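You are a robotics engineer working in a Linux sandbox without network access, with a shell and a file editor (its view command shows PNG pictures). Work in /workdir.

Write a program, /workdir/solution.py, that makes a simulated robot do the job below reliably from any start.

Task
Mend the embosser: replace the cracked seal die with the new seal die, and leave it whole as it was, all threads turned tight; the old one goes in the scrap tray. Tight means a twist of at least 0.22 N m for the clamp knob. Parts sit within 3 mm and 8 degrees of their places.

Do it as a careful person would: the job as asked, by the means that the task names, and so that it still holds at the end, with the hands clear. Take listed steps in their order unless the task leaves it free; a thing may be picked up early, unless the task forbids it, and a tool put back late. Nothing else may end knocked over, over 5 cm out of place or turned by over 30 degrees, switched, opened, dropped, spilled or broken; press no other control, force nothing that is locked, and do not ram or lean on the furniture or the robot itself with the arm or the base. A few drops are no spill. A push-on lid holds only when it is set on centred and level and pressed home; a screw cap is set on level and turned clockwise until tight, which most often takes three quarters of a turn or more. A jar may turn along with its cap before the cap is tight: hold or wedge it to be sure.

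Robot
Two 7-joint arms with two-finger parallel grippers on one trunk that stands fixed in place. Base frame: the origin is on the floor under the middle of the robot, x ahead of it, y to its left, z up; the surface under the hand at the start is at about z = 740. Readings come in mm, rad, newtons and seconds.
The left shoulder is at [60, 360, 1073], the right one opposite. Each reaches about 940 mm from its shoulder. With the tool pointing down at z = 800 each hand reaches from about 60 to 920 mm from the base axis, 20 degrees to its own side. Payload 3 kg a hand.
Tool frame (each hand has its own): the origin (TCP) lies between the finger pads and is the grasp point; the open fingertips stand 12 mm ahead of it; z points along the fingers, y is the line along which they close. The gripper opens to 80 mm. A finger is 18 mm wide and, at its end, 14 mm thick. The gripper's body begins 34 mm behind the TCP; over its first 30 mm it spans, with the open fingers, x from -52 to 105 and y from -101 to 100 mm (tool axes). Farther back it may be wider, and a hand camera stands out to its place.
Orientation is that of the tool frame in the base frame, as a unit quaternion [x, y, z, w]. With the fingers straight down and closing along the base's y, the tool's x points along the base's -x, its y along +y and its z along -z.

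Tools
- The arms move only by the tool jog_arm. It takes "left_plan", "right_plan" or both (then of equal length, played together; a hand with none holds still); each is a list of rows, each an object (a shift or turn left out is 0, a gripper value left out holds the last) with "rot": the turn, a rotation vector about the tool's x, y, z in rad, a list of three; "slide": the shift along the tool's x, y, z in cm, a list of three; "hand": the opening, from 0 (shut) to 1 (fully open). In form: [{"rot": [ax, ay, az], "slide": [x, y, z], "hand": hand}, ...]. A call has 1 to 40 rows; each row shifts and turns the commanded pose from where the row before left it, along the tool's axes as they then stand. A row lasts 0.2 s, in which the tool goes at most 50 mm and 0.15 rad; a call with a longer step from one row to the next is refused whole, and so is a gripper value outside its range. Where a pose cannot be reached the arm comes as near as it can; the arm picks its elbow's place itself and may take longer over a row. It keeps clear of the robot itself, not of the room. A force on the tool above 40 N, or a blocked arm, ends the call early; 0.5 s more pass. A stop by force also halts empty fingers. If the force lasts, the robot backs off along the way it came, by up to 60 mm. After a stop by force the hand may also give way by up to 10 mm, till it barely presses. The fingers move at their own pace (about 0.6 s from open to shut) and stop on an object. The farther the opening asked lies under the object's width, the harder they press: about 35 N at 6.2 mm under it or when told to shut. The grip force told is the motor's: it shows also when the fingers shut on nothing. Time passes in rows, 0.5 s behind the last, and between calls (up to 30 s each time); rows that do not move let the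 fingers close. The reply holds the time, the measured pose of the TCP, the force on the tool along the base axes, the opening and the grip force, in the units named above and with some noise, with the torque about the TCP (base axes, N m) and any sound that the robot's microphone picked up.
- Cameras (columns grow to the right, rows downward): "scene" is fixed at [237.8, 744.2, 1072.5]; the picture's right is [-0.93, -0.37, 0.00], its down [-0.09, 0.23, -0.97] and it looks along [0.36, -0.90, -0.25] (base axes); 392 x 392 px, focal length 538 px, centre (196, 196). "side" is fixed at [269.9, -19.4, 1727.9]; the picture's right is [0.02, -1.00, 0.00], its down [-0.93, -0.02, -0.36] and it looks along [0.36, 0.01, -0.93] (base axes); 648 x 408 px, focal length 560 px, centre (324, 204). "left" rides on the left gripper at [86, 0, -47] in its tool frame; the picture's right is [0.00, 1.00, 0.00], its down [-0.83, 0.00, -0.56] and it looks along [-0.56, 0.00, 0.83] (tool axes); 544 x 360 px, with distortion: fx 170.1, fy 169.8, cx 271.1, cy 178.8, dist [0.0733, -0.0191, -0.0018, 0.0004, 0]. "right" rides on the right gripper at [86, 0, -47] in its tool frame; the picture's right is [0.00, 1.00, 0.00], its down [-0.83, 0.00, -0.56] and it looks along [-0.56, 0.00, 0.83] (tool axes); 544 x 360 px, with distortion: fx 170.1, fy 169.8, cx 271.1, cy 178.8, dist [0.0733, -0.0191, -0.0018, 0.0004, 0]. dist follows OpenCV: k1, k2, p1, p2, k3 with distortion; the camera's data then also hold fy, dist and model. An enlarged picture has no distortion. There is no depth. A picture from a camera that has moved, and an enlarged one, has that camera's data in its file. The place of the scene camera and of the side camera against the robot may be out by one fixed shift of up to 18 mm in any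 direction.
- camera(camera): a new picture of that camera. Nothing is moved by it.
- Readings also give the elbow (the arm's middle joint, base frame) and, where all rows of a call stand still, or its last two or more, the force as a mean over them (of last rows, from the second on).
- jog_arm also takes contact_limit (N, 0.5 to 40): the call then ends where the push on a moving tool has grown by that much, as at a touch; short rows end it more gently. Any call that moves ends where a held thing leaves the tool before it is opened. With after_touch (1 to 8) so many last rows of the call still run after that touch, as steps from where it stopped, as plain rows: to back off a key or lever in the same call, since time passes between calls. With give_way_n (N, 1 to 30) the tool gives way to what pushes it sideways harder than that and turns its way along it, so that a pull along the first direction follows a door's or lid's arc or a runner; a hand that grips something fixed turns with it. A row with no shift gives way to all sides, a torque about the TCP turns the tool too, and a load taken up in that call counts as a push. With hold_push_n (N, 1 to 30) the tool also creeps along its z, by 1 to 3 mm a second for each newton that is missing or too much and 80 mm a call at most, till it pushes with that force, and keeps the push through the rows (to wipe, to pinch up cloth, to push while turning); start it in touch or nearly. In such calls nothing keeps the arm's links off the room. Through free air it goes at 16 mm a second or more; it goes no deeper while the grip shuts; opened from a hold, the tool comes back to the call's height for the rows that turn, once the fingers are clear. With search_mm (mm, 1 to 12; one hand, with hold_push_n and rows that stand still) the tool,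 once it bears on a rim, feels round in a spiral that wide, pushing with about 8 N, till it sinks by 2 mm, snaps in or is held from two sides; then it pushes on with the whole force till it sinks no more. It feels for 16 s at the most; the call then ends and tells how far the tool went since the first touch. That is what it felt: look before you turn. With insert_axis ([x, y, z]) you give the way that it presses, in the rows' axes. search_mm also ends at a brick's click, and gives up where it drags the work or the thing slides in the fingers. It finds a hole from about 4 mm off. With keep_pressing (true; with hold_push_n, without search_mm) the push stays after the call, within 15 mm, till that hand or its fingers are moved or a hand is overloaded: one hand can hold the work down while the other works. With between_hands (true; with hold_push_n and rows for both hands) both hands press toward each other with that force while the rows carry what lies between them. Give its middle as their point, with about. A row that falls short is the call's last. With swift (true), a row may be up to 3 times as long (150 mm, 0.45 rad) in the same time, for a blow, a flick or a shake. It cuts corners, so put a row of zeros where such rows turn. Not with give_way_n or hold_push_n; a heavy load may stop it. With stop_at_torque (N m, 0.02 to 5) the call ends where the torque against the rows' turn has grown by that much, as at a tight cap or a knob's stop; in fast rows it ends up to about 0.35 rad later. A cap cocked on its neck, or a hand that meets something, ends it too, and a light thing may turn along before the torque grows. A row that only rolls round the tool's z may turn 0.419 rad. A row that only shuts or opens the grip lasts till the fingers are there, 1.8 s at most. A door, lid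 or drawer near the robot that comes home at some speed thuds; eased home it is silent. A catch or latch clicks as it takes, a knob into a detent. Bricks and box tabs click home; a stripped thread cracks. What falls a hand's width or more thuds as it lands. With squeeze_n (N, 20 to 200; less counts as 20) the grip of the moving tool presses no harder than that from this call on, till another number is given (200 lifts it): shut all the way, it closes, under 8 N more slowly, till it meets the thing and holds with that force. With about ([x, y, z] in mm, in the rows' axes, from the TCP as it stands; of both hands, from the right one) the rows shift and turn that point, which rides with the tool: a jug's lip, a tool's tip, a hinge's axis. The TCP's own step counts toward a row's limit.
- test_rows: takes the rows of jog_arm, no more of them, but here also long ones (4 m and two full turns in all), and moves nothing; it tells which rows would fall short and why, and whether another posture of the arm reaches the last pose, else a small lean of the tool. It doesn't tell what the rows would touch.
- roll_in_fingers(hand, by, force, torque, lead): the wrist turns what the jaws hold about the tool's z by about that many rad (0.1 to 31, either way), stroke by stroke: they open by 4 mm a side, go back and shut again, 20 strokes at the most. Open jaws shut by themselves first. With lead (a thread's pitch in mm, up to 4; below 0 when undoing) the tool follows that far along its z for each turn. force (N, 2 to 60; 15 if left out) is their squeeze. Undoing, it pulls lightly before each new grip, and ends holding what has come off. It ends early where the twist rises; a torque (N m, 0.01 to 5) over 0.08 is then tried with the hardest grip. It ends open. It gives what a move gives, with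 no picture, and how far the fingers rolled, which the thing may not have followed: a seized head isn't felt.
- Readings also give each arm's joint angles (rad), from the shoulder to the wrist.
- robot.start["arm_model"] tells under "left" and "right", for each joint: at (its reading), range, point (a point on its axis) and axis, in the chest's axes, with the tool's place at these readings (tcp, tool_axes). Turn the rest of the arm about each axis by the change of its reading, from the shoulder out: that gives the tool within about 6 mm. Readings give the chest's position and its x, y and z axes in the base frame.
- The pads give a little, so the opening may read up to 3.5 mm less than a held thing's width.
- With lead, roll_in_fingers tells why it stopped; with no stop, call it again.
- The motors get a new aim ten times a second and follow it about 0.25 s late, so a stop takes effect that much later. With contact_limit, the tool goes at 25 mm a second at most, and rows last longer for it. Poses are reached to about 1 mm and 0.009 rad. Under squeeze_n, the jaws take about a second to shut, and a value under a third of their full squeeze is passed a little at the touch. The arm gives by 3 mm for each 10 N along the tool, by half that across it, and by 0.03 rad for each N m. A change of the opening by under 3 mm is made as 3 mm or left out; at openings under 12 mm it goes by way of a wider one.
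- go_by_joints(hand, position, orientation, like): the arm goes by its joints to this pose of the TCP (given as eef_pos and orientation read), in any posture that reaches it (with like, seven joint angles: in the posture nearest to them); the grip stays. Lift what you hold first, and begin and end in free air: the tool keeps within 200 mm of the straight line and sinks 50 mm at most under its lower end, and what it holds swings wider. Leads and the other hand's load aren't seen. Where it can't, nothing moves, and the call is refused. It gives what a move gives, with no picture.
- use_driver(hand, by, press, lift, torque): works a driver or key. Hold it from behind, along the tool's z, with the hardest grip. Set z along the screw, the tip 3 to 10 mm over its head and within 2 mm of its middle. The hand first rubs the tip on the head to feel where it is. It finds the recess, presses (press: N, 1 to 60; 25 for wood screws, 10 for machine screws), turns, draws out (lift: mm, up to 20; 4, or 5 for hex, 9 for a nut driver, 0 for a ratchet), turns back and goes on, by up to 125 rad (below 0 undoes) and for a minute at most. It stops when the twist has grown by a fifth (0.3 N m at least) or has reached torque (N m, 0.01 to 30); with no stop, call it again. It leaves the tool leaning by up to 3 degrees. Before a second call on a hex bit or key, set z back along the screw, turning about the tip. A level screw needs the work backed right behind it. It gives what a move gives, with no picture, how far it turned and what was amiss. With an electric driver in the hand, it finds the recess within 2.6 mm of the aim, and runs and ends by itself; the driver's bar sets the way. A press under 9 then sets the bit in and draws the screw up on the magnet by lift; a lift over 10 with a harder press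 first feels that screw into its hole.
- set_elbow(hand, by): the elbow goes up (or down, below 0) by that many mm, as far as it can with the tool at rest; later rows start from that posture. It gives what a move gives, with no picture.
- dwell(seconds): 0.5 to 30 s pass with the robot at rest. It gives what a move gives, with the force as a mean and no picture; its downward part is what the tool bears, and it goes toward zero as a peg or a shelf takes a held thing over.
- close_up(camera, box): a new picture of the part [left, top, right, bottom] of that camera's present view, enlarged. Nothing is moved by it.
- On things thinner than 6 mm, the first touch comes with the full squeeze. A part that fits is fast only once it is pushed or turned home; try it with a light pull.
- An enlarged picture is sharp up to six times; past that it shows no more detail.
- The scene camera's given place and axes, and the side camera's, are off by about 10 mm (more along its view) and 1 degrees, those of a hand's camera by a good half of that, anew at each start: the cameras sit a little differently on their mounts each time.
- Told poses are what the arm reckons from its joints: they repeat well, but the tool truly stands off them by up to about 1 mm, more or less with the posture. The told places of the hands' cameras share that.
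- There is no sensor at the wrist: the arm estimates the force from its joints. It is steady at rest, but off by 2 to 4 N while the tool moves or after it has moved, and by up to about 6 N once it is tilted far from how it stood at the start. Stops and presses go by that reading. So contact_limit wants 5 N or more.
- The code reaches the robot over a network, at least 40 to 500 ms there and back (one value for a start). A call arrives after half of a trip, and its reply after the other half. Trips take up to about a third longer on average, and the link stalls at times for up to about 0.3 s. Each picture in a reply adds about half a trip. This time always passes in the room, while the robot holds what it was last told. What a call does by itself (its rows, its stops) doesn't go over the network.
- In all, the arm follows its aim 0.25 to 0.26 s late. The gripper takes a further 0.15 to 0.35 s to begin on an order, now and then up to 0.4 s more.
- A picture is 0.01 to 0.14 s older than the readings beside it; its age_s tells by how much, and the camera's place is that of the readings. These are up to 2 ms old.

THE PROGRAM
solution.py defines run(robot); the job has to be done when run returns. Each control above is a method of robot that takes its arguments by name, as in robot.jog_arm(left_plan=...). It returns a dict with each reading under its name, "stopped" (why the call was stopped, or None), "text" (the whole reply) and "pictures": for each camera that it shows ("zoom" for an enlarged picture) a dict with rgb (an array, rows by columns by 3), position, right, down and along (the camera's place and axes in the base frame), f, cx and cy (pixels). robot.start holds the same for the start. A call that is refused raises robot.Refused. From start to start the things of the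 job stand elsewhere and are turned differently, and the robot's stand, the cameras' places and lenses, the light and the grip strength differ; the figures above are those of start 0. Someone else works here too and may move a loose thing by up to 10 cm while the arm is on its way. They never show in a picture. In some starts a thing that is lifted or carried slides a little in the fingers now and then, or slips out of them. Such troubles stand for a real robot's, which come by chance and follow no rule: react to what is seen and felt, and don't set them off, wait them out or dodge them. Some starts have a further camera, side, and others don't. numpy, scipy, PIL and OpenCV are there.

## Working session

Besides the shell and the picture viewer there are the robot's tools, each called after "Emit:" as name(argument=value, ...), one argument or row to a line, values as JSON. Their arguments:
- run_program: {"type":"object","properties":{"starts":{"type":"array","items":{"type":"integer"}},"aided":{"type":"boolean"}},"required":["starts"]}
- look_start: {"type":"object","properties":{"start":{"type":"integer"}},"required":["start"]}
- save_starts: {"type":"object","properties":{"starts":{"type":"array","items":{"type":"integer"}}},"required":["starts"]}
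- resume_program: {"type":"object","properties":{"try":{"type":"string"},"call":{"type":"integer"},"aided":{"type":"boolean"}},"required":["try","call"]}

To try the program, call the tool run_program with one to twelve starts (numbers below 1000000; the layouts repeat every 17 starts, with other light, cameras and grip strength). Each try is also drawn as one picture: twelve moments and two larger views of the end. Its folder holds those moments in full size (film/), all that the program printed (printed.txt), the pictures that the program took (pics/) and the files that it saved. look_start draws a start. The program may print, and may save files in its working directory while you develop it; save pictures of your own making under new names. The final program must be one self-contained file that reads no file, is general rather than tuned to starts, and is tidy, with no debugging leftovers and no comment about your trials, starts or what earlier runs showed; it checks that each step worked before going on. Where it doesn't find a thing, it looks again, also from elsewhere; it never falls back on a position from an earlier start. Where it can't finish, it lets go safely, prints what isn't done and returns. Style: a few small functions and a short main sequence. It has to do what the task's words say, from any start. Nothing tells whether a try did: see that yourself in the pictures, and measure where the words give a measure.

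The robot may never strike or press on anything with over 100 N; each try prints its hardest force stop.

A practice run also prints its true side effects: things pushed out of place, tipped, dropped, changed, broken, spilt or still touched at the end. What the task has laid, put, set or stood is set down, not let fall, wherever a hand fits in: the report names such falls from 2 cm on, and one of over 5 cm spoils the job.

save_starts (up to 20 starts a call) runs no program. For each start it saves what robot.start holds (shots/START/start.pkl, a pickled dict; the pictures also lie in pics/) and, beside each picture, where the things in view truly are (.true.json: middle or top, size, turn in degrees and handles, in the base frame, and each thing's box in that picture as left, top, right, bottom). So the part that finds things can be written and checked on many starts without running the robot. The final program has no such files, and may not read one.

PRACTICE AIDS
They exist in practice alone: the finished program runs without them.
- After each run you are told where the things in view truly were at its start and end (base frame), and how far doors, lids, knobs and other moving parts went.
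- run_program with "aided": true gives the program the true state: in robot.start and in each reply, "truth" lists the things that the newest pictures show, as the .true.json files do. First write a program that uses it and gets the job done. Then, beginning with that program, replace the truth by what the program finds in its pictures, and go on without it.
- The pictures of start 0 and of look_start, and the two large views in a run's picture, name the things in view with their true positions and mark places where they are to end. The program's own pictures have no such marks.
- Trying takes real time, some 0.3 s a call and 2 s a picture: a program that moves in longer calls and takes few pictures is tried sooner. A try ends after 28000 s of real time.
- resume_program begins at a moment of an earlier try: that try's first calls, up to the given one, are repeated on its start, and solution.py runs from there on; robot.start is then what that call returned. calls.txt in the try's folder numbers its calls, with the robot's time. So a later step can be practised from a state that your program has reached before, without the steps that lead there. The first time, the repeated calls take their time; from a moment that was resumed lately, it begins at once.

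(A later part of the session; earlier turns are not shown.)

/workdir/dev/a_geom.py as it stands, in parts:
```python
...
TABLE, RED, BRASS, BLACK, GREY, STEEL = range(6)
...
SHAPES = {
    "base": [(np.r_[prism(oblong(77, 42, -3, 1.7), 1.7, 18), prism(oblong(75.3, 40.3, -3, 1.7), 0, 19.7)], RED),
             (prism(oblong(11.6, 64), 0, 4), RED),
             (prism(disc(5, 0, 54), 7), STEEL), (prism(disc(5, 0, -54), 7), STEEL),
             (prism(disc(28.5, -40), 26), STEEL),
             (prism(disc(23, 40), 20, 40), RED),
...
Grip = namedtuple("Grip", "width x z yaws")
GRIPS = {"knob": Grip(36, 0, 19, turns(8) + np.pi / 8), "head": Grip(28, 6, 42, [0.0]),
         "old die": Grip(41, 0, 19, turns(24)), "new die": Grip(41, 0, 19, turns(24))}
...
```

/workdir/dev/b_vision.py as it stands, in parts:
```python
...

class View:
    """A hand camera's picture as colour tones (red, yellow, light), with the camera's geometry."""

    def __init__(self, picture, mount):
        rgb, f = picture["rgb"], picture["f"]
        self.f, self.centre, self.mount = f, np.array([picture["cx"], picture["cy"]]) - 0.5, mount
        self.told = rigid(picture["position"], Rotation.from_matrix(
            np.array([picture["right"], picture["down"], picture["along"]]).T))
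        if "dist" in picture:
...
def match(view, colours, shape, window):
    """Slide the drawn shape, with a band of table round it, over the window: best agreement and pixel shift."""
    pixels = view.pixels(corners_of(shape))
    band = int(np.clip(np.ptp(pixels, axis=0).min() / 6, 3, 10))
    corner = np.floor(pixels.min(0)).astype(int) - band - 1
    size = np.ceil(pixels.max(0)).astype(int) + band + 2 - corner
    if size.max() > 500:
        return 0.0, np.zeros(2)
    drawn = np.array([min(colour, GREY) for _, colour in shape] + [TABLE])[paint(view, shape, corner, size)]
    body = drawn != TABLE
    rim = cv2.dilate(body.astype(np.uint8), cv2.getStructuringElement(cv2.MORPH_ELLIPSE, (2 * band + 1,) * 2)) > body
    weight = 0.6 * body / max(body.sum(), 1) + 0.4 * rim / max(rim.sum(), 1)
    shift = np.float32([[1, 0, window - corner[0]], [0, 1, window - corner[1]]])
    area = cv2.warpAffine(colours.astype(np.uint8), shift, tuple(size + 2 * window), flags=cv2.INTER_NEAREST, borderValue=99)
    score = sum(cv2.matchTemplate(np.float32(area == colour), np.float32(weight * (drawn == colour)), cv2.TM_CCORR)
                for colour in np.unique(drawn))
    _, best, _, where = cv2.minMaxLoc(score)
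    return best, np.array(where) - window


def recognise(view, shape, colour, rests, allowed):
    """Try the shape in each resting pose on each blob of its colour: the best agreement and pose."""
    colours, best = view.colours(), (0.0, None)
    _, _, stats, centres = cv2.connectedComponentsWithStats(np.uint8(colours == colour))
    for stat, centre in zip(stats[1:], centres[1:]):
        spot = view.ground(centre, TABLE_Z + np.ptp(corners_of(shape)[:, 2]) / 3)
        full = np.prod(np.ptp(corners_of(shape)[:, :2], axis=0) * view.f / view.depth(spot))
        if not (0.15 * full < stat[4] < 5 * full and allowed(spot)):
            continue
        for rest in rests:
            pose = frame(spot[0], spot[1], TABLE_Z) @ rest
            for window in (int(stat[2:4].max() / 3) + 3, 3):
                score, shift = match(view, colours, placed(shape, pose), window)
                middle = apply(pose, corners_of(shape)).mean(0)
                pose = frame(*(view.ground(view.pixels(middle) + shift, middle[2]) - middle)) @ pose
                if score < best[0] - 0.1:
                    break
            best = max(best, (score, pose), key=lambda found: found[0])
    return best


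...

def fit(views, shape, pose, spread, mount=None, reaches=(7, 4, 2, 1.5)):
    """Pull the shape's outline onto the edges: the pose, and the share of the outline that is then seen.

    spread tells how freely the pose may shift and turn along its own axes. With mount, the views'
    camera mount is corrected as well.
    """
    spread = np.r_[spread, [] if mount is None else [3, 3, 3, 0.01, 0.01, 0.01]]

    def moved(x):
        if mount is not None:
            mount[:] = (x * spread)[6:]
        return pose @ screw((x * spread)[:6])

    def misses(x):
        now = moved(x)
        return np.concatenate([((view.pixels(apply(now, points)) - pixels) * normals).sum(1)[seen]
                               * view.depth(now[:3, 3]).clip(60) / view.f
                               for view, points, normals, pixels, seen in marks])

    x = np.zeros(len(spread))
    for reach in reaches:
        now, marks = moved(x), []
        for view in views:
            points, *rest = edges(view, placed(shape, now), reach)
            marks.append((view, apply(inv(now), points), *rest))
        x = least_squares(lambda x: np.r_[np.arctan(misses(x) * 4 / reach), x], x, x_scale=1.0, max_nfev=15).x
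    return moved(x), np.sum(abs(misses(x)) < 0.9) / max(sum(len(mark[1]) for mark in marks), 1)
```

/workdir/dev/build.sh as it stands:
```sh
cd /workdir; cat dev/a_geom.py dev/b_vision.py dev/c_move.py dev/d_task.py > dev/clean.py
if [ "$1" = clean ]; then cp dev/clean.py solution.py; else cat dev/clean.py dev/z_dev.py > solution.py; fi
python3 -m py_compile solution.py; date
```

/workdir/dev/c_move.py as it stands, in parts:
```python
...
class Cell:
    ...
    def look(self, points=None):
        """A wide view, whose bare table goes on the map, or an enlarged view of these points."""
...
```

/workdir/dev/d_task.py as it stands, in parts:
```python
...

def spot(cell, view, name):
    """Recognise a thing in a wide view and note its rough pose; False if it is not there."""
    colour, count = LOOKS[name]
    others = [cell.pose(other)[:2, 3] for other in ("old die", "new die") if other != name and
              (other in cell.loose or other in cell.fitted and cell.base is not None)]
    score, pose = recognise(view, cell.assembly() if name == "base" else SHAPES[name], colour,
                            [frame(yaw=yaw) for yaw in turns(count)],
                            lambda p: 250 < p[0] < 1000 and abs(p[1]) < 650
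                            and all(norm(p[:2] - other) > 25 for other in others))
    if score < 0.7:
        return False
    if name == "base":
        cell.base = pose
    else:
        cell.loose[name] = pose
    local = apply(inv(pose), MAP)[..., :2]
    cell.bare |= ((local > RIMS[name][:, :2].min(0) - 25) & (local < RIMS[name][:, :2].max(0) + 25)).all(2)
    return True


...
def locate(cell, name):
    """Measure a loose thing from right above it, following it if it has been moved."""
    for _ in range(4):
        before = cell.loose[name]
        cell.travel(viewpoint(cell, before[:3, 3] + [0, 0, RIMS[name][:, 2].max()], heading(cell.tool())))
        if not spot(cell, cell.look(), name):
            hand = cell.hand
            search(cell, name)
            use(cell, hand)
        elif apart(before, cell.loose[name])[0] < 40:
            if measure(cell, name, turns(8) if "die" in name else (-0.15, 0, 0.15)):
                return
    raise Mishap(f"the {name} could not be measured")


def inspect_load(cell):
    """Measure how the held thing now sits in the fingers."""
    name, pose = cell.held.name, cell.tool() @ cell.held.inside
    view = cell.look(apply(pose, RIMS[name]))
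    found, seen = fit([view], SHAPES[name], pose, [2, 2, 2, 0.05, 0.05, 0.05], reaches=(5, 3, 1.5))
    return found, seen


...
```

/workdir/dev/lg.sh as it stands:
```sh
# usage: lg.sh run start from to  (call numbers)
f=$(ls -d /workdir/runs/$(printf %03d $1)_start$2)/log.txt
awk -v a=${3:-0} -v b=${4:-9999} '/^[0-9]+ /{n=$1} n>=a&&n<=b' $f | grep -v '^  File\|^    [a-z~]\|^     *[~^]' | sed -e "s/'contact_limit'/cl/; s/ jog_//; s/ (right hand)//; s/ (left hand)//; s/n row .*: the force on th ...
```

View /tmp/m.png

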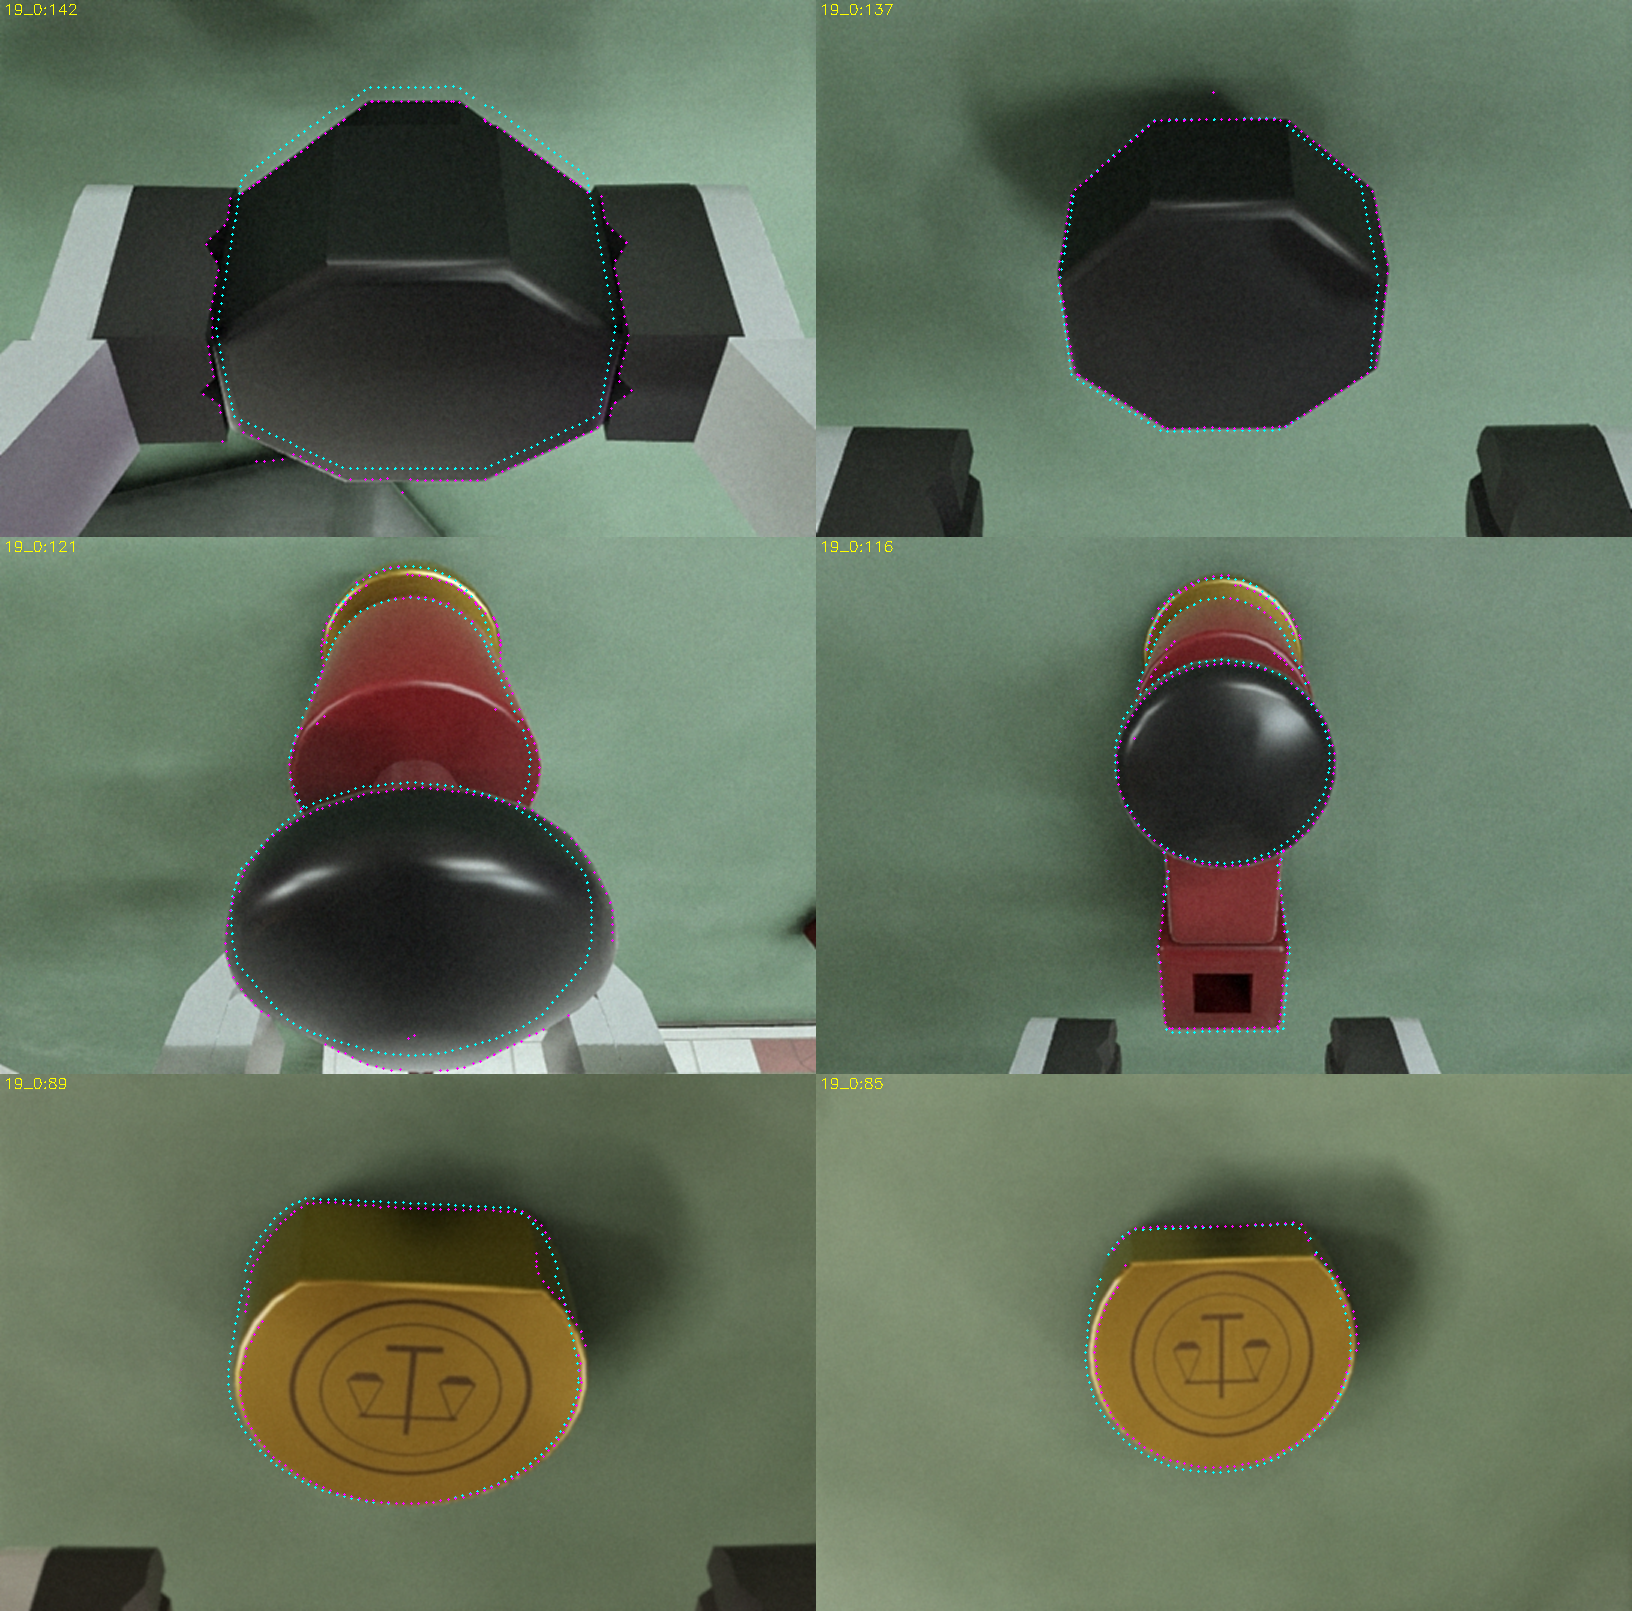

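```bash
cd /workdir; python3 - <<'E'
p='dev/d_task.py'; s=open(p).read()
s=s.replace('def spot(cell, view, name):','def spot(cell, view, name, near=(620, 0), within=480):')
s=s.replace("lambda p: 250 < p[0] < 1000 and abs(p[1]) < 650","lambda p: p[0] > 300 and norm(p[:2] - near) < within")
s=s.replace("if not spot(cell, cell.look(), name):\n            hand","if not spot(cell, cell.look(), name, before[:2, 3], 170):\n            hand")
s=s.replace("view.depth","view.depth")
s=s.replace("""    found, seen = fit([view], SHAPES[name], pose, [2, 2, 2, 0.05, 0.05, 0.05], reaches=(5, 3, 1.5))
""","""    found, seen = fit([view], SHAPES[name], pose, [2, 0.3, 2, 0.005, 0.05, 0.05], reaches=(6, 4, 3, 2, 1.5, 1.5))
""")
open(p,'w').write(s)
p='dev/a_geom.py'; s=open(p).read()
s=s.replace('Grip(28, 6, 42, [0.0])','Grip(28, 6, 42, [np.pi])')
open(p,'w').write(s)
p='dev/b_vision.py'; s=open(p).read()
s=s.replace("reaches=(7, 4, 2, 1.5)","reaches=(7, 5, 4, 3, 2, 2, 1.5, 1.5)")
s=s.replace("""    score = sum(cv2.matchTemplate(np.float32(area == colour), np.float32(weight * (drawn == colour)), cv2.TM_CCORR)
""","""    score = sum(cv2.matchTemplate(ALIKE[colour][area], np.float32(weight * (drawn == colour)), cv2.TM_CCORR)
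""").replace("borderValue=99","borderValue=STEEL")
s=s.replace('''class View:''','''ALIKE = np.float32([[1, 0, 0, 0.4, 0, 0], [0, 1, 0, 0, 0, 0], [0, 0, 1, 0, 0, 0], [0, 0, 0, 1, 0.5, 0], [0, 0, 0, 0.7, 1, 0]])


class View:''')
open(p,'w').write(s)
E
bash dev/build.sh; python3 dev/t_plan.py | cut -c1-200
```

```text
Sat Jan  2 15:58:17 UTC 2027
0 [630. -50.] k>ta R(530,80)[3/0] h>ta R(590,-340)[3/0] o>tr L(625,230)[2/3] n>em L(590,-50)[0/2] h>em R(630,-50)[0/3] k>em R(670,-50)[0/0] 0s
1 [680. -50.] k>ta R(560,80)[3/0] h>ta R(560,-220)[3/0] o>tr L(675,230)[2/3] n>ta R(500,-40)[8/0] n>em R(640,-50)[0/2] h>em R(680,-50)[0/3] k>em R(720,-50)[0/0] 1s
2 [730.   0.] k>ta R(560,-70)[6/0] h>ta R(500,80)[3/0] o>tr L(725,280)[2/3] n>em L(690,0)[0/2] h>em L(730,0)[0/3] k>em L(770,0)[0/3] 0s
3 [680.   0.] k>ta R(560,-130)[3/0] h>ta R(500,200)[3/0] o>tr L(675,280)[2/3] n>em R(640,0)[0/1] h>em R(680,0)[0/3] k>em R(720,0)[0/0] 0s
4 [ 630. -150.] k>ta R(530,-10)[3/0] h>ta R(440,110)[3/0] o>tr R(625,130)[2/3] n>em R(590,-150)[0/2] h>em R(630,-150)[0/3] k>em R(670,-150)[0/0] 0s
5 [680. -50.] k>ta R(530,50)[3/0] h>ta R(560,-220)[3/0] o>tr L(675,230)[2/3] n>em L(640,-50)[1/2] h>em R(680,-50)[0/3] k>em R(720,-50)[0/0] 0s
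6 [730. -50.] k>ta R(620,80)[4/0] h>ta R(560,-190)[3/0] o>tr L(725,230)[2/3] n>em R(690,-50)[0/2] h>em R(730,-50)[0/3] k>em R(770,-50)[0/1] 0s
7 [730. -50.] k>ta R(620,80)[4/0] h>ta R(500,-40)[3/0] o>tr L(725,230)[2/3] n>em R(690,-50)[0/2] h>em R(730,-50)[0/3] k>em R(770,-50)[0/1] 0s
8 [580. -50.] k>ta R(650,80)[3/0] h>ta R(560,-310)[3/0] o>tr L(575,230)[2/3] n>em R(540,-50)[1/2] h>em R(580,-50)[0/3] k>em R(620,-50)[0/0] 1s
9 [ 730. -100.] k>ta R(590,20)[3/0] h>ta R(500,-100)[3/0] o>tr L(725,180)[4/3] n>em R(690,-100)[1/2] h>em R(730,-100)[0/3] k>em R(770,-100)[0/0] 0s
10 [ 730. -150.] k>ta R(620,-10)[3/0] h>ta R(470,-40)[3/0] o>ta R(560,110)[2/0] o>tr L(725,130)[0/3] n>em R(690,-150)[4/1] h>em R(730,-150)[0/3] k>em R(770,-150)[0/0] 1s
11 [ 730. -100.] k>ta R(590,20)[3/0] h>ta R(500,-100)[3/0] o>tr L(725,180)[4/3] n>em L(690,-100)[1/4] h>em R(730,-100)[0/3] k>em R(770,-100)[0/0] 0s
12 [ 580. -150.] k>ta R(680,-10)[3/0] h>ta R(530,-340)[3/0] o>tr R(575,130)[2/3] n>em R(540,-150)[0/2] h>em R(580,-150)[0/3] k>em R(620,-150)[0/0] 0s
13 [680. -50.] k>ta R(560,80)[3/0] h>ta R(470,-40)[3/0] o>tr L(675,230)[2/3] n>em R(640,-50)[0/2] h>em R(680,-50)[0/3] k>em R(720,-50)[0/0] 0s
14 [630.   0.] k>ta R(530,140)[3/0] h>ta R(650,-190)[3/0] o>tr L(625,280)[2/3] n>em L(590,0)[0/2] h>em R(630,0)[0/3] k>em R(670,0)[0/0] 0s
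15 [630. -50.] k>ta R(530,80)[3/0] h>ta R(530,-220)[3/0] o>tr L(625,230)[2/3] n>em R(590,-50)[0/2] h>em R(630,-50)[0/3] k>em R(670,-50)[0/0] 0s
16 [630.  50.] k>ta R(440,-10)[3/0] h>ta R(590,-220)[3/0] o>tr L(625,330)[2/3] n>em L(590,50)[0/2] h>em R(630,50)[0/3] k>em R(670,50)[0/0] 0s
```

Emit:
run_program(
  starts=[1,2,5,6,7,8,9,10],
  aided=true,
)

```text
start 1: the program ran to its end; ended at 585 s after 155 calls; force stops 0; side effects: none; picture: runs/020_start1/film.png
truly, at the start (base frame, mm): seal die middle [793.0, -17.0, 748.0], turned 139.0 degrees; embosser head middle [680.0, -50.0, 806.0], turned -90.0 degrees; clamp knob middle [720.0, -50.0, 842.0], turned -90.0 degrees; cracked seal die middle [642.0, -50.0, 768.0], turned -90.0 degrees; scrap tray top [675.0, 230.0, 744.0], turned -90.0 degrees; embosser plunger middle [640.0, -50.0, 815.0], slid to -0.0 (shut 0.0, open 4.0); scrap tray middle [675.0, 230.0, 754.0], turned -90.0 degrees
truly, at the end (base frame, mm): seal die middle [643.0, -50.0, 768.0], turned -93.0 degrees; embosser head middle [680.0, -50.0, 806.0], turned -90.0 degrees; clamp knob middle [720.0, -50.0, 842.0], turned -10.0 degrees; cracked seal die middle [678.0, 229.0, 752.0], turned -120.0 degrees; scrap tray top [675.0, 230.0, 744.0], turned -90.0 degrees; scrap tray middle [675.0, 230.0, 754.0], turned -90.0 degrees
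truly, parts that move: embosser plunger slides from 0 (shut) to 4 (open) mm: -0 at the start, -0 to -0 on the way, -0 at the end
The embosser is mended.

start 2: the program ran to its end; ended at 20 s after 22 calls; force stops 0; side effects: none; picture: runs/020_start2/film.png
truly, at the start (base frame, mm): seal die middle [666.0, 124.0, 748.0], turned 116.0 degrees; embosser head middle [730.0, 0.0, 806.0], turned -90.0 degrees; clamp knob middle [770.0, 0.0, 842.0], turned -90.0 degrees; cracked seal die middle [692.0, 0.0, 768.0], turned -90.0 degrees; scrap tray top [725.0, 280.0, 744.0], turned -90.0 degrees; scrap tray middle [725.0, 280.0, 754.0], turned -90.0 degrees; embosser plunger middle [690.0, 0.0, 815.0], slid to -0.0 (shut 0.0, open 4.0)
truly, at the end (base frame, mm): seal die middle [666.0, 124.0, 748.0], turned 116.0 degrees; embosser head middle [730.0, 0.0, 806.0], turned -90.0 degrees; clamp knob middle [770.0, 0.0, 842.0], turned -90.0 degrees; cracked seal die middle [692.0, 0.0, 768.0], turned -90.0 degrees; scrap tray top [725.0, 280.0, 744.0], turned -90.0 degrees; embosser plunger middle [690.0, 0.0, 815.0], slid to -0.0 (shut 0.0, open 4.0); leaflet middle [936.0, -20.0, 873.0], turned -99.0 degrees; scrap tray middle [725.0, 280.0, 754.0], turned -90.0 degrees
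truly, parts that move: embosser plunger slides from 0 (shut) to 4 (open) mm: -0 at the start, -0 to -0 on the way, -0 at the end
Trying again: the arm stopped short of its goal
Trying again: the arm stopped short of its goal
Trying again: the arm stopped short of its goal
Trying again: the arm stopped short of its goal
Trying again: the arm stopped short of its goal
Trying again: the arm stopped short of its goal
Traceback (most recent call last):
  File "solution.py", line 852, in run
    try: _run(_P)
         ~~~~^^^^
  File "solution.py", line 782, in run
    bring(cell, name, where)
    ~~~~~^^^^^^^^^^^^^^^^^^^
  File "solution.py", line 771, in bring
    raise Failure(f"the {name} could not be brought to the {where}")
<run_path>.Failure: the knob could not be brought to the table

start 5: the program ran to its end; ended at 589 s after 224 calls; force stops 0; side effects: em knob is still touched; picture: runs/020_start5/film.png
truly, at the start (base frame, mm): seal die middle [669.0, 90.0, 748.0], turned -71.0 degrees; embosser head middle [680.0, -50.0, 806.0], turned -90.0 degrees; clamp knob middle [720.0, -50.0, 842.0], turned -90.0 degrees; cracked seal die middle [642.0, -50.0, 768.0], turned -90.0 degrees; scrap tray top [675.0, 230.0, 744.0], turned -90.0 degrees; embosser plunger middle [640.0, -50.0, 815.0], slid to -0.0 (shut 0.0, open 4.0); scrap tray middle [675.0, 230.0, 754.0], turned -90.0 degrees
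truly, at the end (base frame, mm): seal die middle [643.0, -50.0, 768.0], turned -93.0 degrees; embosser head middle [680.0, -50.0, 806.0], turned -90.0 degrees; clamp knob middle [719.0, -50.0, 890.0], turned 90.0 degrees; cracked seal die middle [673.0, 229.0, 752.0], turned 116.0 degrees; scrap tray top [675.0, 230.0, 744.0], turned -90.0 degrees; embosser plunger middle [640.0, -50.0, 814.0], slid to -0.0 (shut 0.0, open 4.0); leaflet middle [958.0, -122.0, 873.0], turned -100.0 degrees; scrap tray middle [675.0, 230.0, 754.0], turned -90.0 degrees
truly, parts that move: embosser plunger slides from 0 (shut) to 4 (open) mm: -0 at the start, -0 to -0 on the way, -0 at the end
Trying again: the knob did not go into its place
Trying again: the knob did not go into its place
Trying again: the knob did not go into its place
Trying again: the knob did not go into its place
Trying again: the knob did not go into its place
Trying again: the knob did not go into its place
Traceback (most recent call last):
  File "solution.py", line 852, in run
    try: _run(_P)
         ~~~~^^^^
  File "solution.py", line 782, in run
    bring(cell, name, where)
    ~~~~~^^^^^^^^^^^^^^^^^^^
  File "solution.py", line 771, in bring
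    raise Failure(f"the {name} could not be brought to the {where}")
<run_path>.Failure: the knob could not be brought to the embosser

start 6: the program ran to its end; ended at 630 s after 151 calls; force stops 0; side effects: none; picture: runs/020_start6/film.png
truly, at the start (base frame, mm): seal die middle [713.0, -168.0, 748.0], turned -12.0 degrees; embosser head middle [730.0, -50.0, 806.0], turned -90.0 degrees; clamp knob middle [770.0, -50.0, 842.0], turned -90.0 degrees; cracked seal die middle [692.0, -50.0, 768.0], turned -90.0 degrees; scrap tray top [725.0, 230.0, 744.0], turned -90.0 degrees; embosser plunger middle [690.0, -50.0, 815.0], slid to -0.0 (shut 0.0, open 4.0); scrap tray middle [725.0, 230.0, 754.0], turned -90.0 degrees
truly, at the end (base frame, mm): seal die middle [692.0, -50.0, 768.0], turned -91.0 degrees; embosser head middle [730.0, -50.0, 806.0], turned -90.0 degrees; clamp knob middle [770.0, -50.0, 842.0], turned -128.0 degrees; cracked seal die middle [724.0, 229.0, 752.0], turned 120.0 degrees; scrap tray top [725.0, 230.0, 744.0], turned -90.0 degrees; scrap tray middle [725.0, 230.0, 754.0], turned -90.0 degrees
truly, parts that move: embosser plunger slides from 0 (shut) to 4 (open) mm: -0 at the start, -0 to -0 on the way, -0 at the end
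The embosser is mended.

start 7: the program ran to its end; ended at 600 s after 153 calls; force stops 0; side effects: none; picture: runs/020_start7/film.png
truly, at the start (base frame, mm): seal die middle [766.0, -252.0, 748.0], turned 53.0 degrees; embosser head middle [730.0, -50.0, 806.0], turned -90.0 degrees; clamp knob middle [770.0, -50.0, 842.0], turned -90.0 degrees; cracked seal die middle [692.0, -50.0, 768.0], turned -90.0 degrees; scrap tray top [725.0, 230.0, 744.0], turned -90.0 degrees; embosser plunger middle [690.0, -50.0, 815.0], slid to -0.0 (shut 0.0, open 4.0); scrap tray middle [725.0, 230.0, 754.0], turned -90.0 degrees
truly, at the end (base frame, mm): seal die middle [693.0, -49.0, 768.0], turned -90.0 degrees; embosser head middle [730.0, -50.0, 806.0], turned -90.0 degrees; clamp knob middle [770.0, -50.0, 842.0], turned -34.0 degrees; cracked seal die middle [727.0, 232.0, 752.0], turned -60.0 degrees; scrap tray top [725.0, 230.0, 744.0], turned -90.0 degrees; scrap tray middle [725.0, 230.0, 754.0], turned -90.0 degrees
truly, parts that move: embosser plunger slides from 0 (shut) to 4 (open) mm: -0 at the start, -0 to -0 on the way, -0 at the end
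The embosser is mended.

start 8: the program ran to its end; ended at 615 s after 156 calls; force stops 0; side effects: none; picture: runs/020_start8/film.png
truly, at the start (base frame, mm): seal die middle [588.0, -165.0, 748.0], turned -10.0 degrees; embosser head middle [580.0, -50.0, 806.0], turned -90.0 degrees; clamp knob middle [620.0, -50.0, 842.0], turned -90.0 degrees; cracked seal die middle [542.0, -50.0, 768.0], turned -90.0 degrees; scrap tray top [575.0, 230.0, 744.0], turned -90.0 degrees; embosser plunger middle [540.0, -50.0, 815.0], slid to -0.0 (shut 0.0, open 4.0); scrap tray middle [575.0, 230.0, 754.0], turned -90.0 degrees; leaflet middle [840.0, -51.0, 873.0], turned -94.0 degrees
truly, at the end (base frame, mm): seal die middle [543.0, -50.0, 768.0], turned -94.0 degrees; embosser head middle [580.0, -50.0, 806.0], turned -90.0 degrees; clamp knob middle [620.0, -50.0, 842.0], turned -172.0 degrees; cracked seal die middle [574.0, 228.0, 752.0], turned 119.0 degrees; scrap tray top [575.0, 230.0, 744.0], turned -90.0 degrees; scrap tray middle [575.0, 230.0, 754.0], turned -90.0 degrees
truly, parts that move: embosser plunger slides from 0 (shut) to 4 (open) mm: -0 at the start, -0 to -0 on the way, -0 at the end
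The embosser is mended.

start 9: the program ran to its end; ended at 689 s after 158 calls; force stops 0; side effects: none; picture: runs/020_start9/film.png
truly, at the start (base frame, mm): seal die middle [704.0, -256.0, 748.0], turned 119.0 degrees; embosser head middle [730.0, -100.0, 806.0], turned -90.0 degrees; clamp knob middle [770.0, -100.0, 842.0], turned -90.0 degrees; cracked seal die middle [692.0, -100.0, 768.0], turned -90.0 degrees; scrap tray top [725.0, 180.0, 744.0], turned -90.0 degrees; scrap tray middle [725.0, 180.0, 754.0], turned -90.0 degrees; embosser plunger middle [690.0, -100.0, 815.0], slid to -0.0 (shut 0.0, open 4.0)
truly, at the end (base frame, mm): seal die middle [693.0, -100.0, 768.0], turned -91.0 degrees; embosser head middle [730.0, -100.0, 806.0], turned -90.0 degrees; clamp knob middle [770.0, -100.0, 842.0], turned 119.0 degrees; cracked seal die middle [729.0, 181.0, 752.0], turned -60.0 degrees; scrap tray top [725.0, 180.0, 744.0], turned -90.0 degrees; scrap tray middle [725.0, 180.0, 754.0], turned -90.0 degrees
truly, parts that move: embosser plunger slides from 0 (shut) to 4 (open) mm: -0 at the start, -0 to -0 on the way, -0 at the end
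The embosser is mended.

start 10: the program ran to its end; ended at 637 s after 194 calls; force stops 0; side effects: none; picture: runs/020_start10/film.png
truly, at the start (base frame, mm): seal die middle [600.0, -131.0, 748.0], turned 179.0 degrees; embosser head middle [730.0, -150.0, 806.0], turned -90.0 degrees; clamp knob middle [770.0, -150.0, 842.0], turned -90.0 degrees; cracked seal die middle [692.0, -150.0, 768.0], turned -90.0 degrees; scrap tray top [725.0, 130.0, 744.0], turned -90.0 degrees; embosser plunger middle [690.0, -150.0, 815.0], slid to -0.0 (shut 0.0, open 4.0); scrap tray middle [725.0, 130.0, 754.0], turned -90.0 degrees
truly, at the end (base frame, mm): seal die middle [692.0, -151.0, 768.0], turned -89.0 degrees; embosser head middle [730.0, -150.0, 806.0], turned -90.0 degrees; clamp knob middle [770.0, -150.0, 842.0], turned 122.0 degrees; cracked seal die middle [724.0, 127.0, 752.0], turned 119.0 degrees; scrap tray top [725.0, 130.0, 744.0], turned -90.0 degrees; embosser plunger middle [690.0, -150.0, 815.0], slid to -0.0 (shut 0.0, open 4.0)
truly, parts that move: embosser plunger slides from 0 (shut) to 4 (open) mm: -0 at the start, -0 to -0 on the way, -0 at the end
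Trying again: the new die has been moved
The embosser is mended.
```

```bash
cd /workdir; bash dev/lg.sh 20 2 3 14 300; echo; grep -n "route knob embosser" runs/020_start5/log.txt | head -3; bash dev/lg.sh 20 5 138 165 260; echo; grep -B14 -A14 "has been moved" runs/020_start10/log.txt | grep -v jog_ | cut -c1-220
```

```text
3 t2 l 1 [601.8 313.9 1063.1] yaw -0 F [0.2 0.1 -0.3] Mz -0.03 op 80.1 0.1 q 0.1 -0.0 0.0 0.1 
4 t4 l 6 [559.3 499.8 980.1] yaw -0 F [-0.2 0.1 -0.1] Mz -0.21 op 80.1 0.0 q -0.1 0.0 -0.2 -0.3 
5 t6 r 8 [754.9 -44.4 1114.3] yaw -56 F [-1.3 0.0 -1.2] Mz -0.08 op 80.1 0.1 q 0.4 1.0 0.0 1.4 ['right OOR: row 8 (row 8: the arm is stretched; short by 7.0 mm and 0.017 rad)']
>>> Trying again: the arm stopped short of its goal
6 t7 r 1 [754.9 -45.2 1113.8] yaw -56 F [-1.8 0.4 -0.6] Mz -0.08 op 80.1 0.1 q 0.4 1.0 0.0 1.4 
7 t8 r 4 [753.7 -45.7 1117.7] yaw -56 F [-0.1 -0.2 -0.8] Mz -0.06 op 80.1 0.1 q 0.4 1.0 0.0 1.4 ['right OOR: row 1 (row 1: the arm is stretched; short by 7.0 mm and 0.0 rad)']
 route knob table -> table right grasp yaw 22 tilt 0 goal [560. 80. 740.] -0 0.1s
8 t8 r 1 [753.8 -44.7 1117.6] yaw -56 F [-1.1 -0.6 -1.2] Mz -0.04 op 80.1 0.0 q 0.4 1.0 0.0 1.4 ['right OOR: row 1 (row 1: the arm is stretched; short by 8.0 mm and 0.017 rad)']
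>>> Trying again: the arm stopped short of its goal
9 t9 r 1 [753.9 -44.8 1117.4] yaw -56 F [-1.1 -0.6 -1.2] Mz -0.03 op 80.1 0.0 q 0.4 1.0 0.0 1.4 
10 t10 r 4 [753.5 -45.8 1120.1] yaw -56 F [0.5 -0.5 -1.5] Mz 0.02 op 80.1 0.0 q 0.4 1.0 0.0 1.4 ['right OOR: row 1 (row 1: the arm is stretched; short by 7.0 mm and 0.0 rad)']
 route knob table -> table right grasp yaw 22 tilt 0 goal [560. 80. 740.] -0 0.1s
11 t11 r 1 [753.5 -45.7 1120.3] yaw -56 F [0.6 -0.5 -1.5] Mz 0.01 op 80.1 0.0 q 0.4 1.0 0.0 1.4 ['right OOR: row 1 (row 1: the arm is stretched; short by 9.0 mm and 0.035 rad)']
>>> Trying again: the arm stopped short of its goal
12 t12 r 1 [753.5 -45.7 1120.3] yaw -56 F [0.6 -0.5 -1.5] Mz 0.02 op 80.1 0.0 q 0.4 1.0 0.0 1.4 
13 t12 r 4 [752.4 -46.5 1123.6] yaw -56 F [1.6 -0.6 -2.0] Mz -0.05 op 80.1 0.1 q 0.4 0.9 0.0 1.4 ['right OOR: row 1 (row 1: the arm is stretched; short by 7.0 mm and 0.0 rad)']
 route knob table -> table right grasp yaw 22 tilt 0 goal [560. 80. 740.] -0 0.1s
14 t13 r 1 [751.9 -46.2 1123.5] yaw -56 F [2.0 0.9 -2.6] Mz -0.05 op 80.1 0.0 q 0.4 0.9 0.0 1.4 ['right OOR: row 1 (row 1: the arm is stretched; short by 10.0 mm and 0.017 rad)']
>>> Trying again: the arm stopped short of its goal

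173:   route knob embosser -> embosser right grasp yaw 22 tilt 0 goal [721. -49. 837.] 0 0.0s
182:   route knob embosser -> embosser right grasp yaw 22 tilt 0 goal [721. -50. 837.] -0 0.0s
195:   route knob embosser -> embosser right grasp yaw 23 tilt 0 goal [721. -50. 837.] -0 0.0s
138 close_up right < inspect_load g
 load [0.85] EXPECT knob at [559.1 79.4 760.1] ypr [-0.2 0.1 0.1] ERR [ 1.1 -0.6 0.1] -0.2 tilt 0 
 FIT knob at [556.3 79.3 762.3] ypr [1.4 4.6 0.1] ERR [-1.7 -0.7 2.3] 1.4 tilt 0
 route knob embosser -> embosser right grasp yaw 23 tilt 0 goal [721. -50. 837.] -0 0.0s
139 t395 r 5 [559.1 80.0 892.6] yaw 23 F [1.1 1.4 -2.0] Mz 0.02 op 34.6 32.4 q 0.1 0.7 0.7 0.6 
140 t398 r 9 [721.3 -50.1 893.2] yaw 23 F [0.0 0.5 -2.2] Mz -0.02 op 34.6 31.6 q 0.0 0.9 0.6 0.3 
141 t398 r 1 [721.2 -49.8 883.0] yaw 23 F [0.8 0.4 -1.3] Mz 0.02 op 34.6 31.9 q 0.0 0.9 0.6 0.3 
142 close_up right < inspect_load g
 load [0.9] EXPECT knob at [721.1 -50.1 864.1] ypr [-0.2 0.2 0.2] ERR [ 1.1 -0.1 3.1] -0.2 tilt 0 
 FIT knob at [719.2 -49.8 862.6] ypr [-0.2 3.1 -0. ] ERR [-0.8 0.2 1.6] -0.2 tilt 0
143 t400 r 2 [720.4 -50.2 869.0] yaw 23 F [1.2 0.6 -0.7] Mz -0.14 op 34.6 32.5 q 0.0 0.9 0.6 0.3 
144 t401 r 6 {cl: 5} [720.8 -50.4 858.9] yaw 23 F [1.4 1.4 -0.2] Mz 0.03 op 34.6 31.7 q 0.0 0.9 0.6 0.3 TOUCH 
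145 t406 r 5 {'hold_push_n': 5 'search_mm': 3} [720.8 -50.4 858.9] yaw 23 F [1.2 1.3 0.0] Mz -0.04 op 34.6 31.7 q 0.0 0.9 0.6 0.3 d in row 5: it sank and bears again or is held from two sides ['the right tool went since the first touch: [0.0 0.0 0.0]']
146 t407 r 2 {cl: 5} [720.8 -50.4 858.9] yaw 23 F [1.6 1.5 -0.2] Mz -0.03 op 34.6 31.6 q 0.0 0.9 0.6 0.3 TOUCH 
147 t411 r 5 {'hold_push_n': 5 'search_mm': 3} [720.8 -50.4 858.9] yaw 23 F [0.7 1.1 0.1] Mz -0.02 op 34.6 32.2 q 0.0 0.9 0.6 0.3 d in row 5: it sank and bears again or is held from two sides ['the right tool went since the first touch: [0.0 0.0 0.0]']
148 t412 r 2 {cl: 5} [720.8 -50.4 858.9] yaw 23 F [1.4 1.3 -0.8] Mz -0.02 op 34.6 32.2 q 0.0 0.9 0.6 0.3 TOUCH 
149 t416 r 5 {'hold_push_n': 5 'search_mm': 3} [720.8 -50.4 858.9] yaw 23 F [0.8 0.6 -0.1] Mz -0.03 op 34.6 31.7 q 0.0 0.9 0.6 0.3 d in row 5: it sank and bears again or is held from two sides ['the right tool went since the first touch: [0.0 0.0 0.0]']
150 t418 r 2 {cl: 5} [720.8 -50.4 858.9] yaw 23 F [1.2 0.8 -0.8] Mz -0.03 op 34.6 32.3 q 0.0 0.9 0.6 0.3 TOUCH 
151 t420 r 5 {'hold_push_n': 5 'search_mm': 3} [720.8 -50.4 858.9] yaw 23 F [1.0 1.2 0.1] Mz 0.04 op 34.6 32.2 q 0.0 0.9 0.6 0.3 d in row 5: it sank and bears again or is held from two sides ['the right tool went since the first touch: [0.0 0.0 0.0]']
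152 t421 r 2 {cl: 5} [720.8 -50.4 858.9] yaw 23 F [0.9 1.0 -0.1] Mz 0.05 op 34.6 32.4 q 0.0 0.9 0.6 0.3 TOUCH 
153 t425 r 5 {'hold_push_n': 5 'search_mm': 3} [720.8 -50.4 858.9] yaw 23 F [1.4 1.5 -0.2] Mz 0.04 op 34.6 31.8 q 0.0 0.9 0.6 0.3 d in row 5: it sank and bears again or is held from two sides ['the right tool went since the first touch: [0.0 0.0 0.0]']
>>> Trying again: the knob did not go into its place
154 t426 r 4 [719.9 -50.3 899.1] yaw 23 F [1.2 1.2 -2.1] Mz -0.12 op 34.6 32.3 q 0.0 0.8 0.6 0.3 
 route knob embosser -> embosser right grasp yaw 23 tilt 0 goal [721. -50. 837.] -0 0.0s
155 t427 r 1 [721.5 -49.5 882.9] yaw 23 F [2.2 1.1 -0.4] Mz -0.06 op 34.6 32.3 q 0.0 0.9 0.6 0.3 
156 close_up right < inspect_load g
 load [0.88] EXPECT knob at [721.5 -49.9 864. ] ypr [-0.2 -0.1 0. ] ERR [ 0.5 -0.9 3. ] -0.2 tilt 0 
 FIT knob at [719.9 -49.7 862.4] ypr [-0.1 2.5 -0.1] ERR [-1.1 -0.7 1.4] -0.1 tilt 0
157 t429 r 2 [720.4 -50.0 867.8] yaw 23 F [0.9 0.5 0.4] Mz -0.11 op 34.6 31.8 q 0.0 0.9 0.6 0.3 
158 t430 r 5 {cl: 5} [720.6 -50.2 859.2] yaw 23 F [0.8 0.4 0.4] Mz -0.12 op 34.6 31.7 q 0.0 0.9 0.5 0.3 TOUCH 
159 t433 r 5 {'hold_push_n': 5 'search_mm': 3} [720.6 -50.2 859.2] yaw 23 F [0.4 0.2 0.8] Mz -0.14 op 34.6 31.9 q 0.0 0.9 0.5 0.3 d in row 5: it sank and bears again or is held from two sides ['the right tool went since the first touch: [0.0 0.0 0.0]']
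160 t434 r 2 {cl: 5} [720.6 -50.2 859.2] yaw 23 F [1.2 0.2 0.1] Mz -0.14 op 34.6 32.5 q 0.0 0.9 0.5 0.3 TOUCH 
161 t438 r 5 {'hold_push_n': 5 'search_mm': 3} [720.6 -50.2 859.2] yaw 23 F [0.8 -0.1 0.7] Mz -0.1 op 34.6 32.5 q 0.0 0.9 0.5 0.3 d in row 5: it sank and bears again or is held from two sides ['the right tool went since the first touch: [0.0 0.0 0.0]']
162 t440 r 2 {cl: 5} [720.6 -50.2 859.2] yaw 23 F [1.4 0.0 -0.1] Mz -0.1 op 34.6 31.9 q 0.0 0.9 0.5 0.3 TOUCH 
163 t444 r 5 {'hold_push_n': 5 'search_mm': 3} [720.6 -50.2 859.2] yaw 23 F [0.4 0.8 0.9] Mz -0.09 op 34.6 32.3 q 0.0 0.9 0.5 0.3 d in row 5: it sank and bears again or is held from two sides ['the right tool went since the first touch: [0.0 0.0 0.0]']
164 t445 r 2 {cl: 5} [720.6 -50.2 859.2] yaw 23 F [1.1 1.0 0.0] Mz -0.09 op 34.6 32.2 q 0.0 0.9 0.5 0.3 TOUCH 
165 t449 r 5 {'hold_push_n': 5 'search_mm': 3} [720.6 -50.2 859.1] yaw 23 F [0.8 1.1 0.9] Mz -0.09 op 34.6 31.8 q 0.1 0.9 0.5 0.3 d in row 5: it sank and bears again or is held from two sides ['the right tool went since the first touch: [0.0 0.0 0.0]']

111 camera right < locate pick
   spot new die True [0.96] new die at [ 601.3 -128.5  740. ] ypr [-90.   0.   0.] ERR [ 1.2 -0.   0. ] 1.0 tilt 0 0.0s
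112 close_up right < measure g
   measure True [0.91, 0.68, 0.68, 0.65, 0.39, 0.51, 0.51, 0.91] new die at [ 600.4 -128.3  740. ] ypr [-91.6   0.    0. ] ERR [ 0.3  0.2 -0. ] -0.6 tilt 0 1.0s
   route new die embosser -> embosser right grasp yaw 45 tilt 0 goal [ 690. -149.  760.] -1 0.0s
116 close_up right < measure g
   measure False [0.0] new die at [ 600.4 -128.3  740. ] ypr [-91.6   0.    0. ] ERR [41.4 42.2 -0. ] -2.6 tilt 0 0.1s
>>> Trying again: the new die has been moved
   route new die embosser -> embosser right grasp yaw 45 tilt 0 goal [ 690. -149.  760.] -1 0.0s
121 camera right < locate pick
   spot new die True [0.96] new die at [ 540.8 -187.3  740. ] ypr [-90.   0.   0.] ERR [0.8 2.2 0. ] -0.0 tilt 0 0.0s
123 camera right < locate pick
   spot new die True [0.96] new die at [ 540.8 -188.7  740. ] ypr [-90.   0.   0.] ERR [0.8 0.8 0. ] -0.0 tilt 0 0.0s
124 close_up right < measure g
   measure True [0.8, 0.69, 0.67, 0.58, 0.47, 0.48, 0.47, 0.77] new die at [ 540.9 -187.8  740. ] ypr [-94.4  -0.   -0. ] ERR [ 0.9  1.7 -0. ] -4.4 tilt 0 1.0s
   route new die embosser -> embosser right grasp yaw 135 tilt 0 goal [ 690. -149.  760.] -1 0.0s
```

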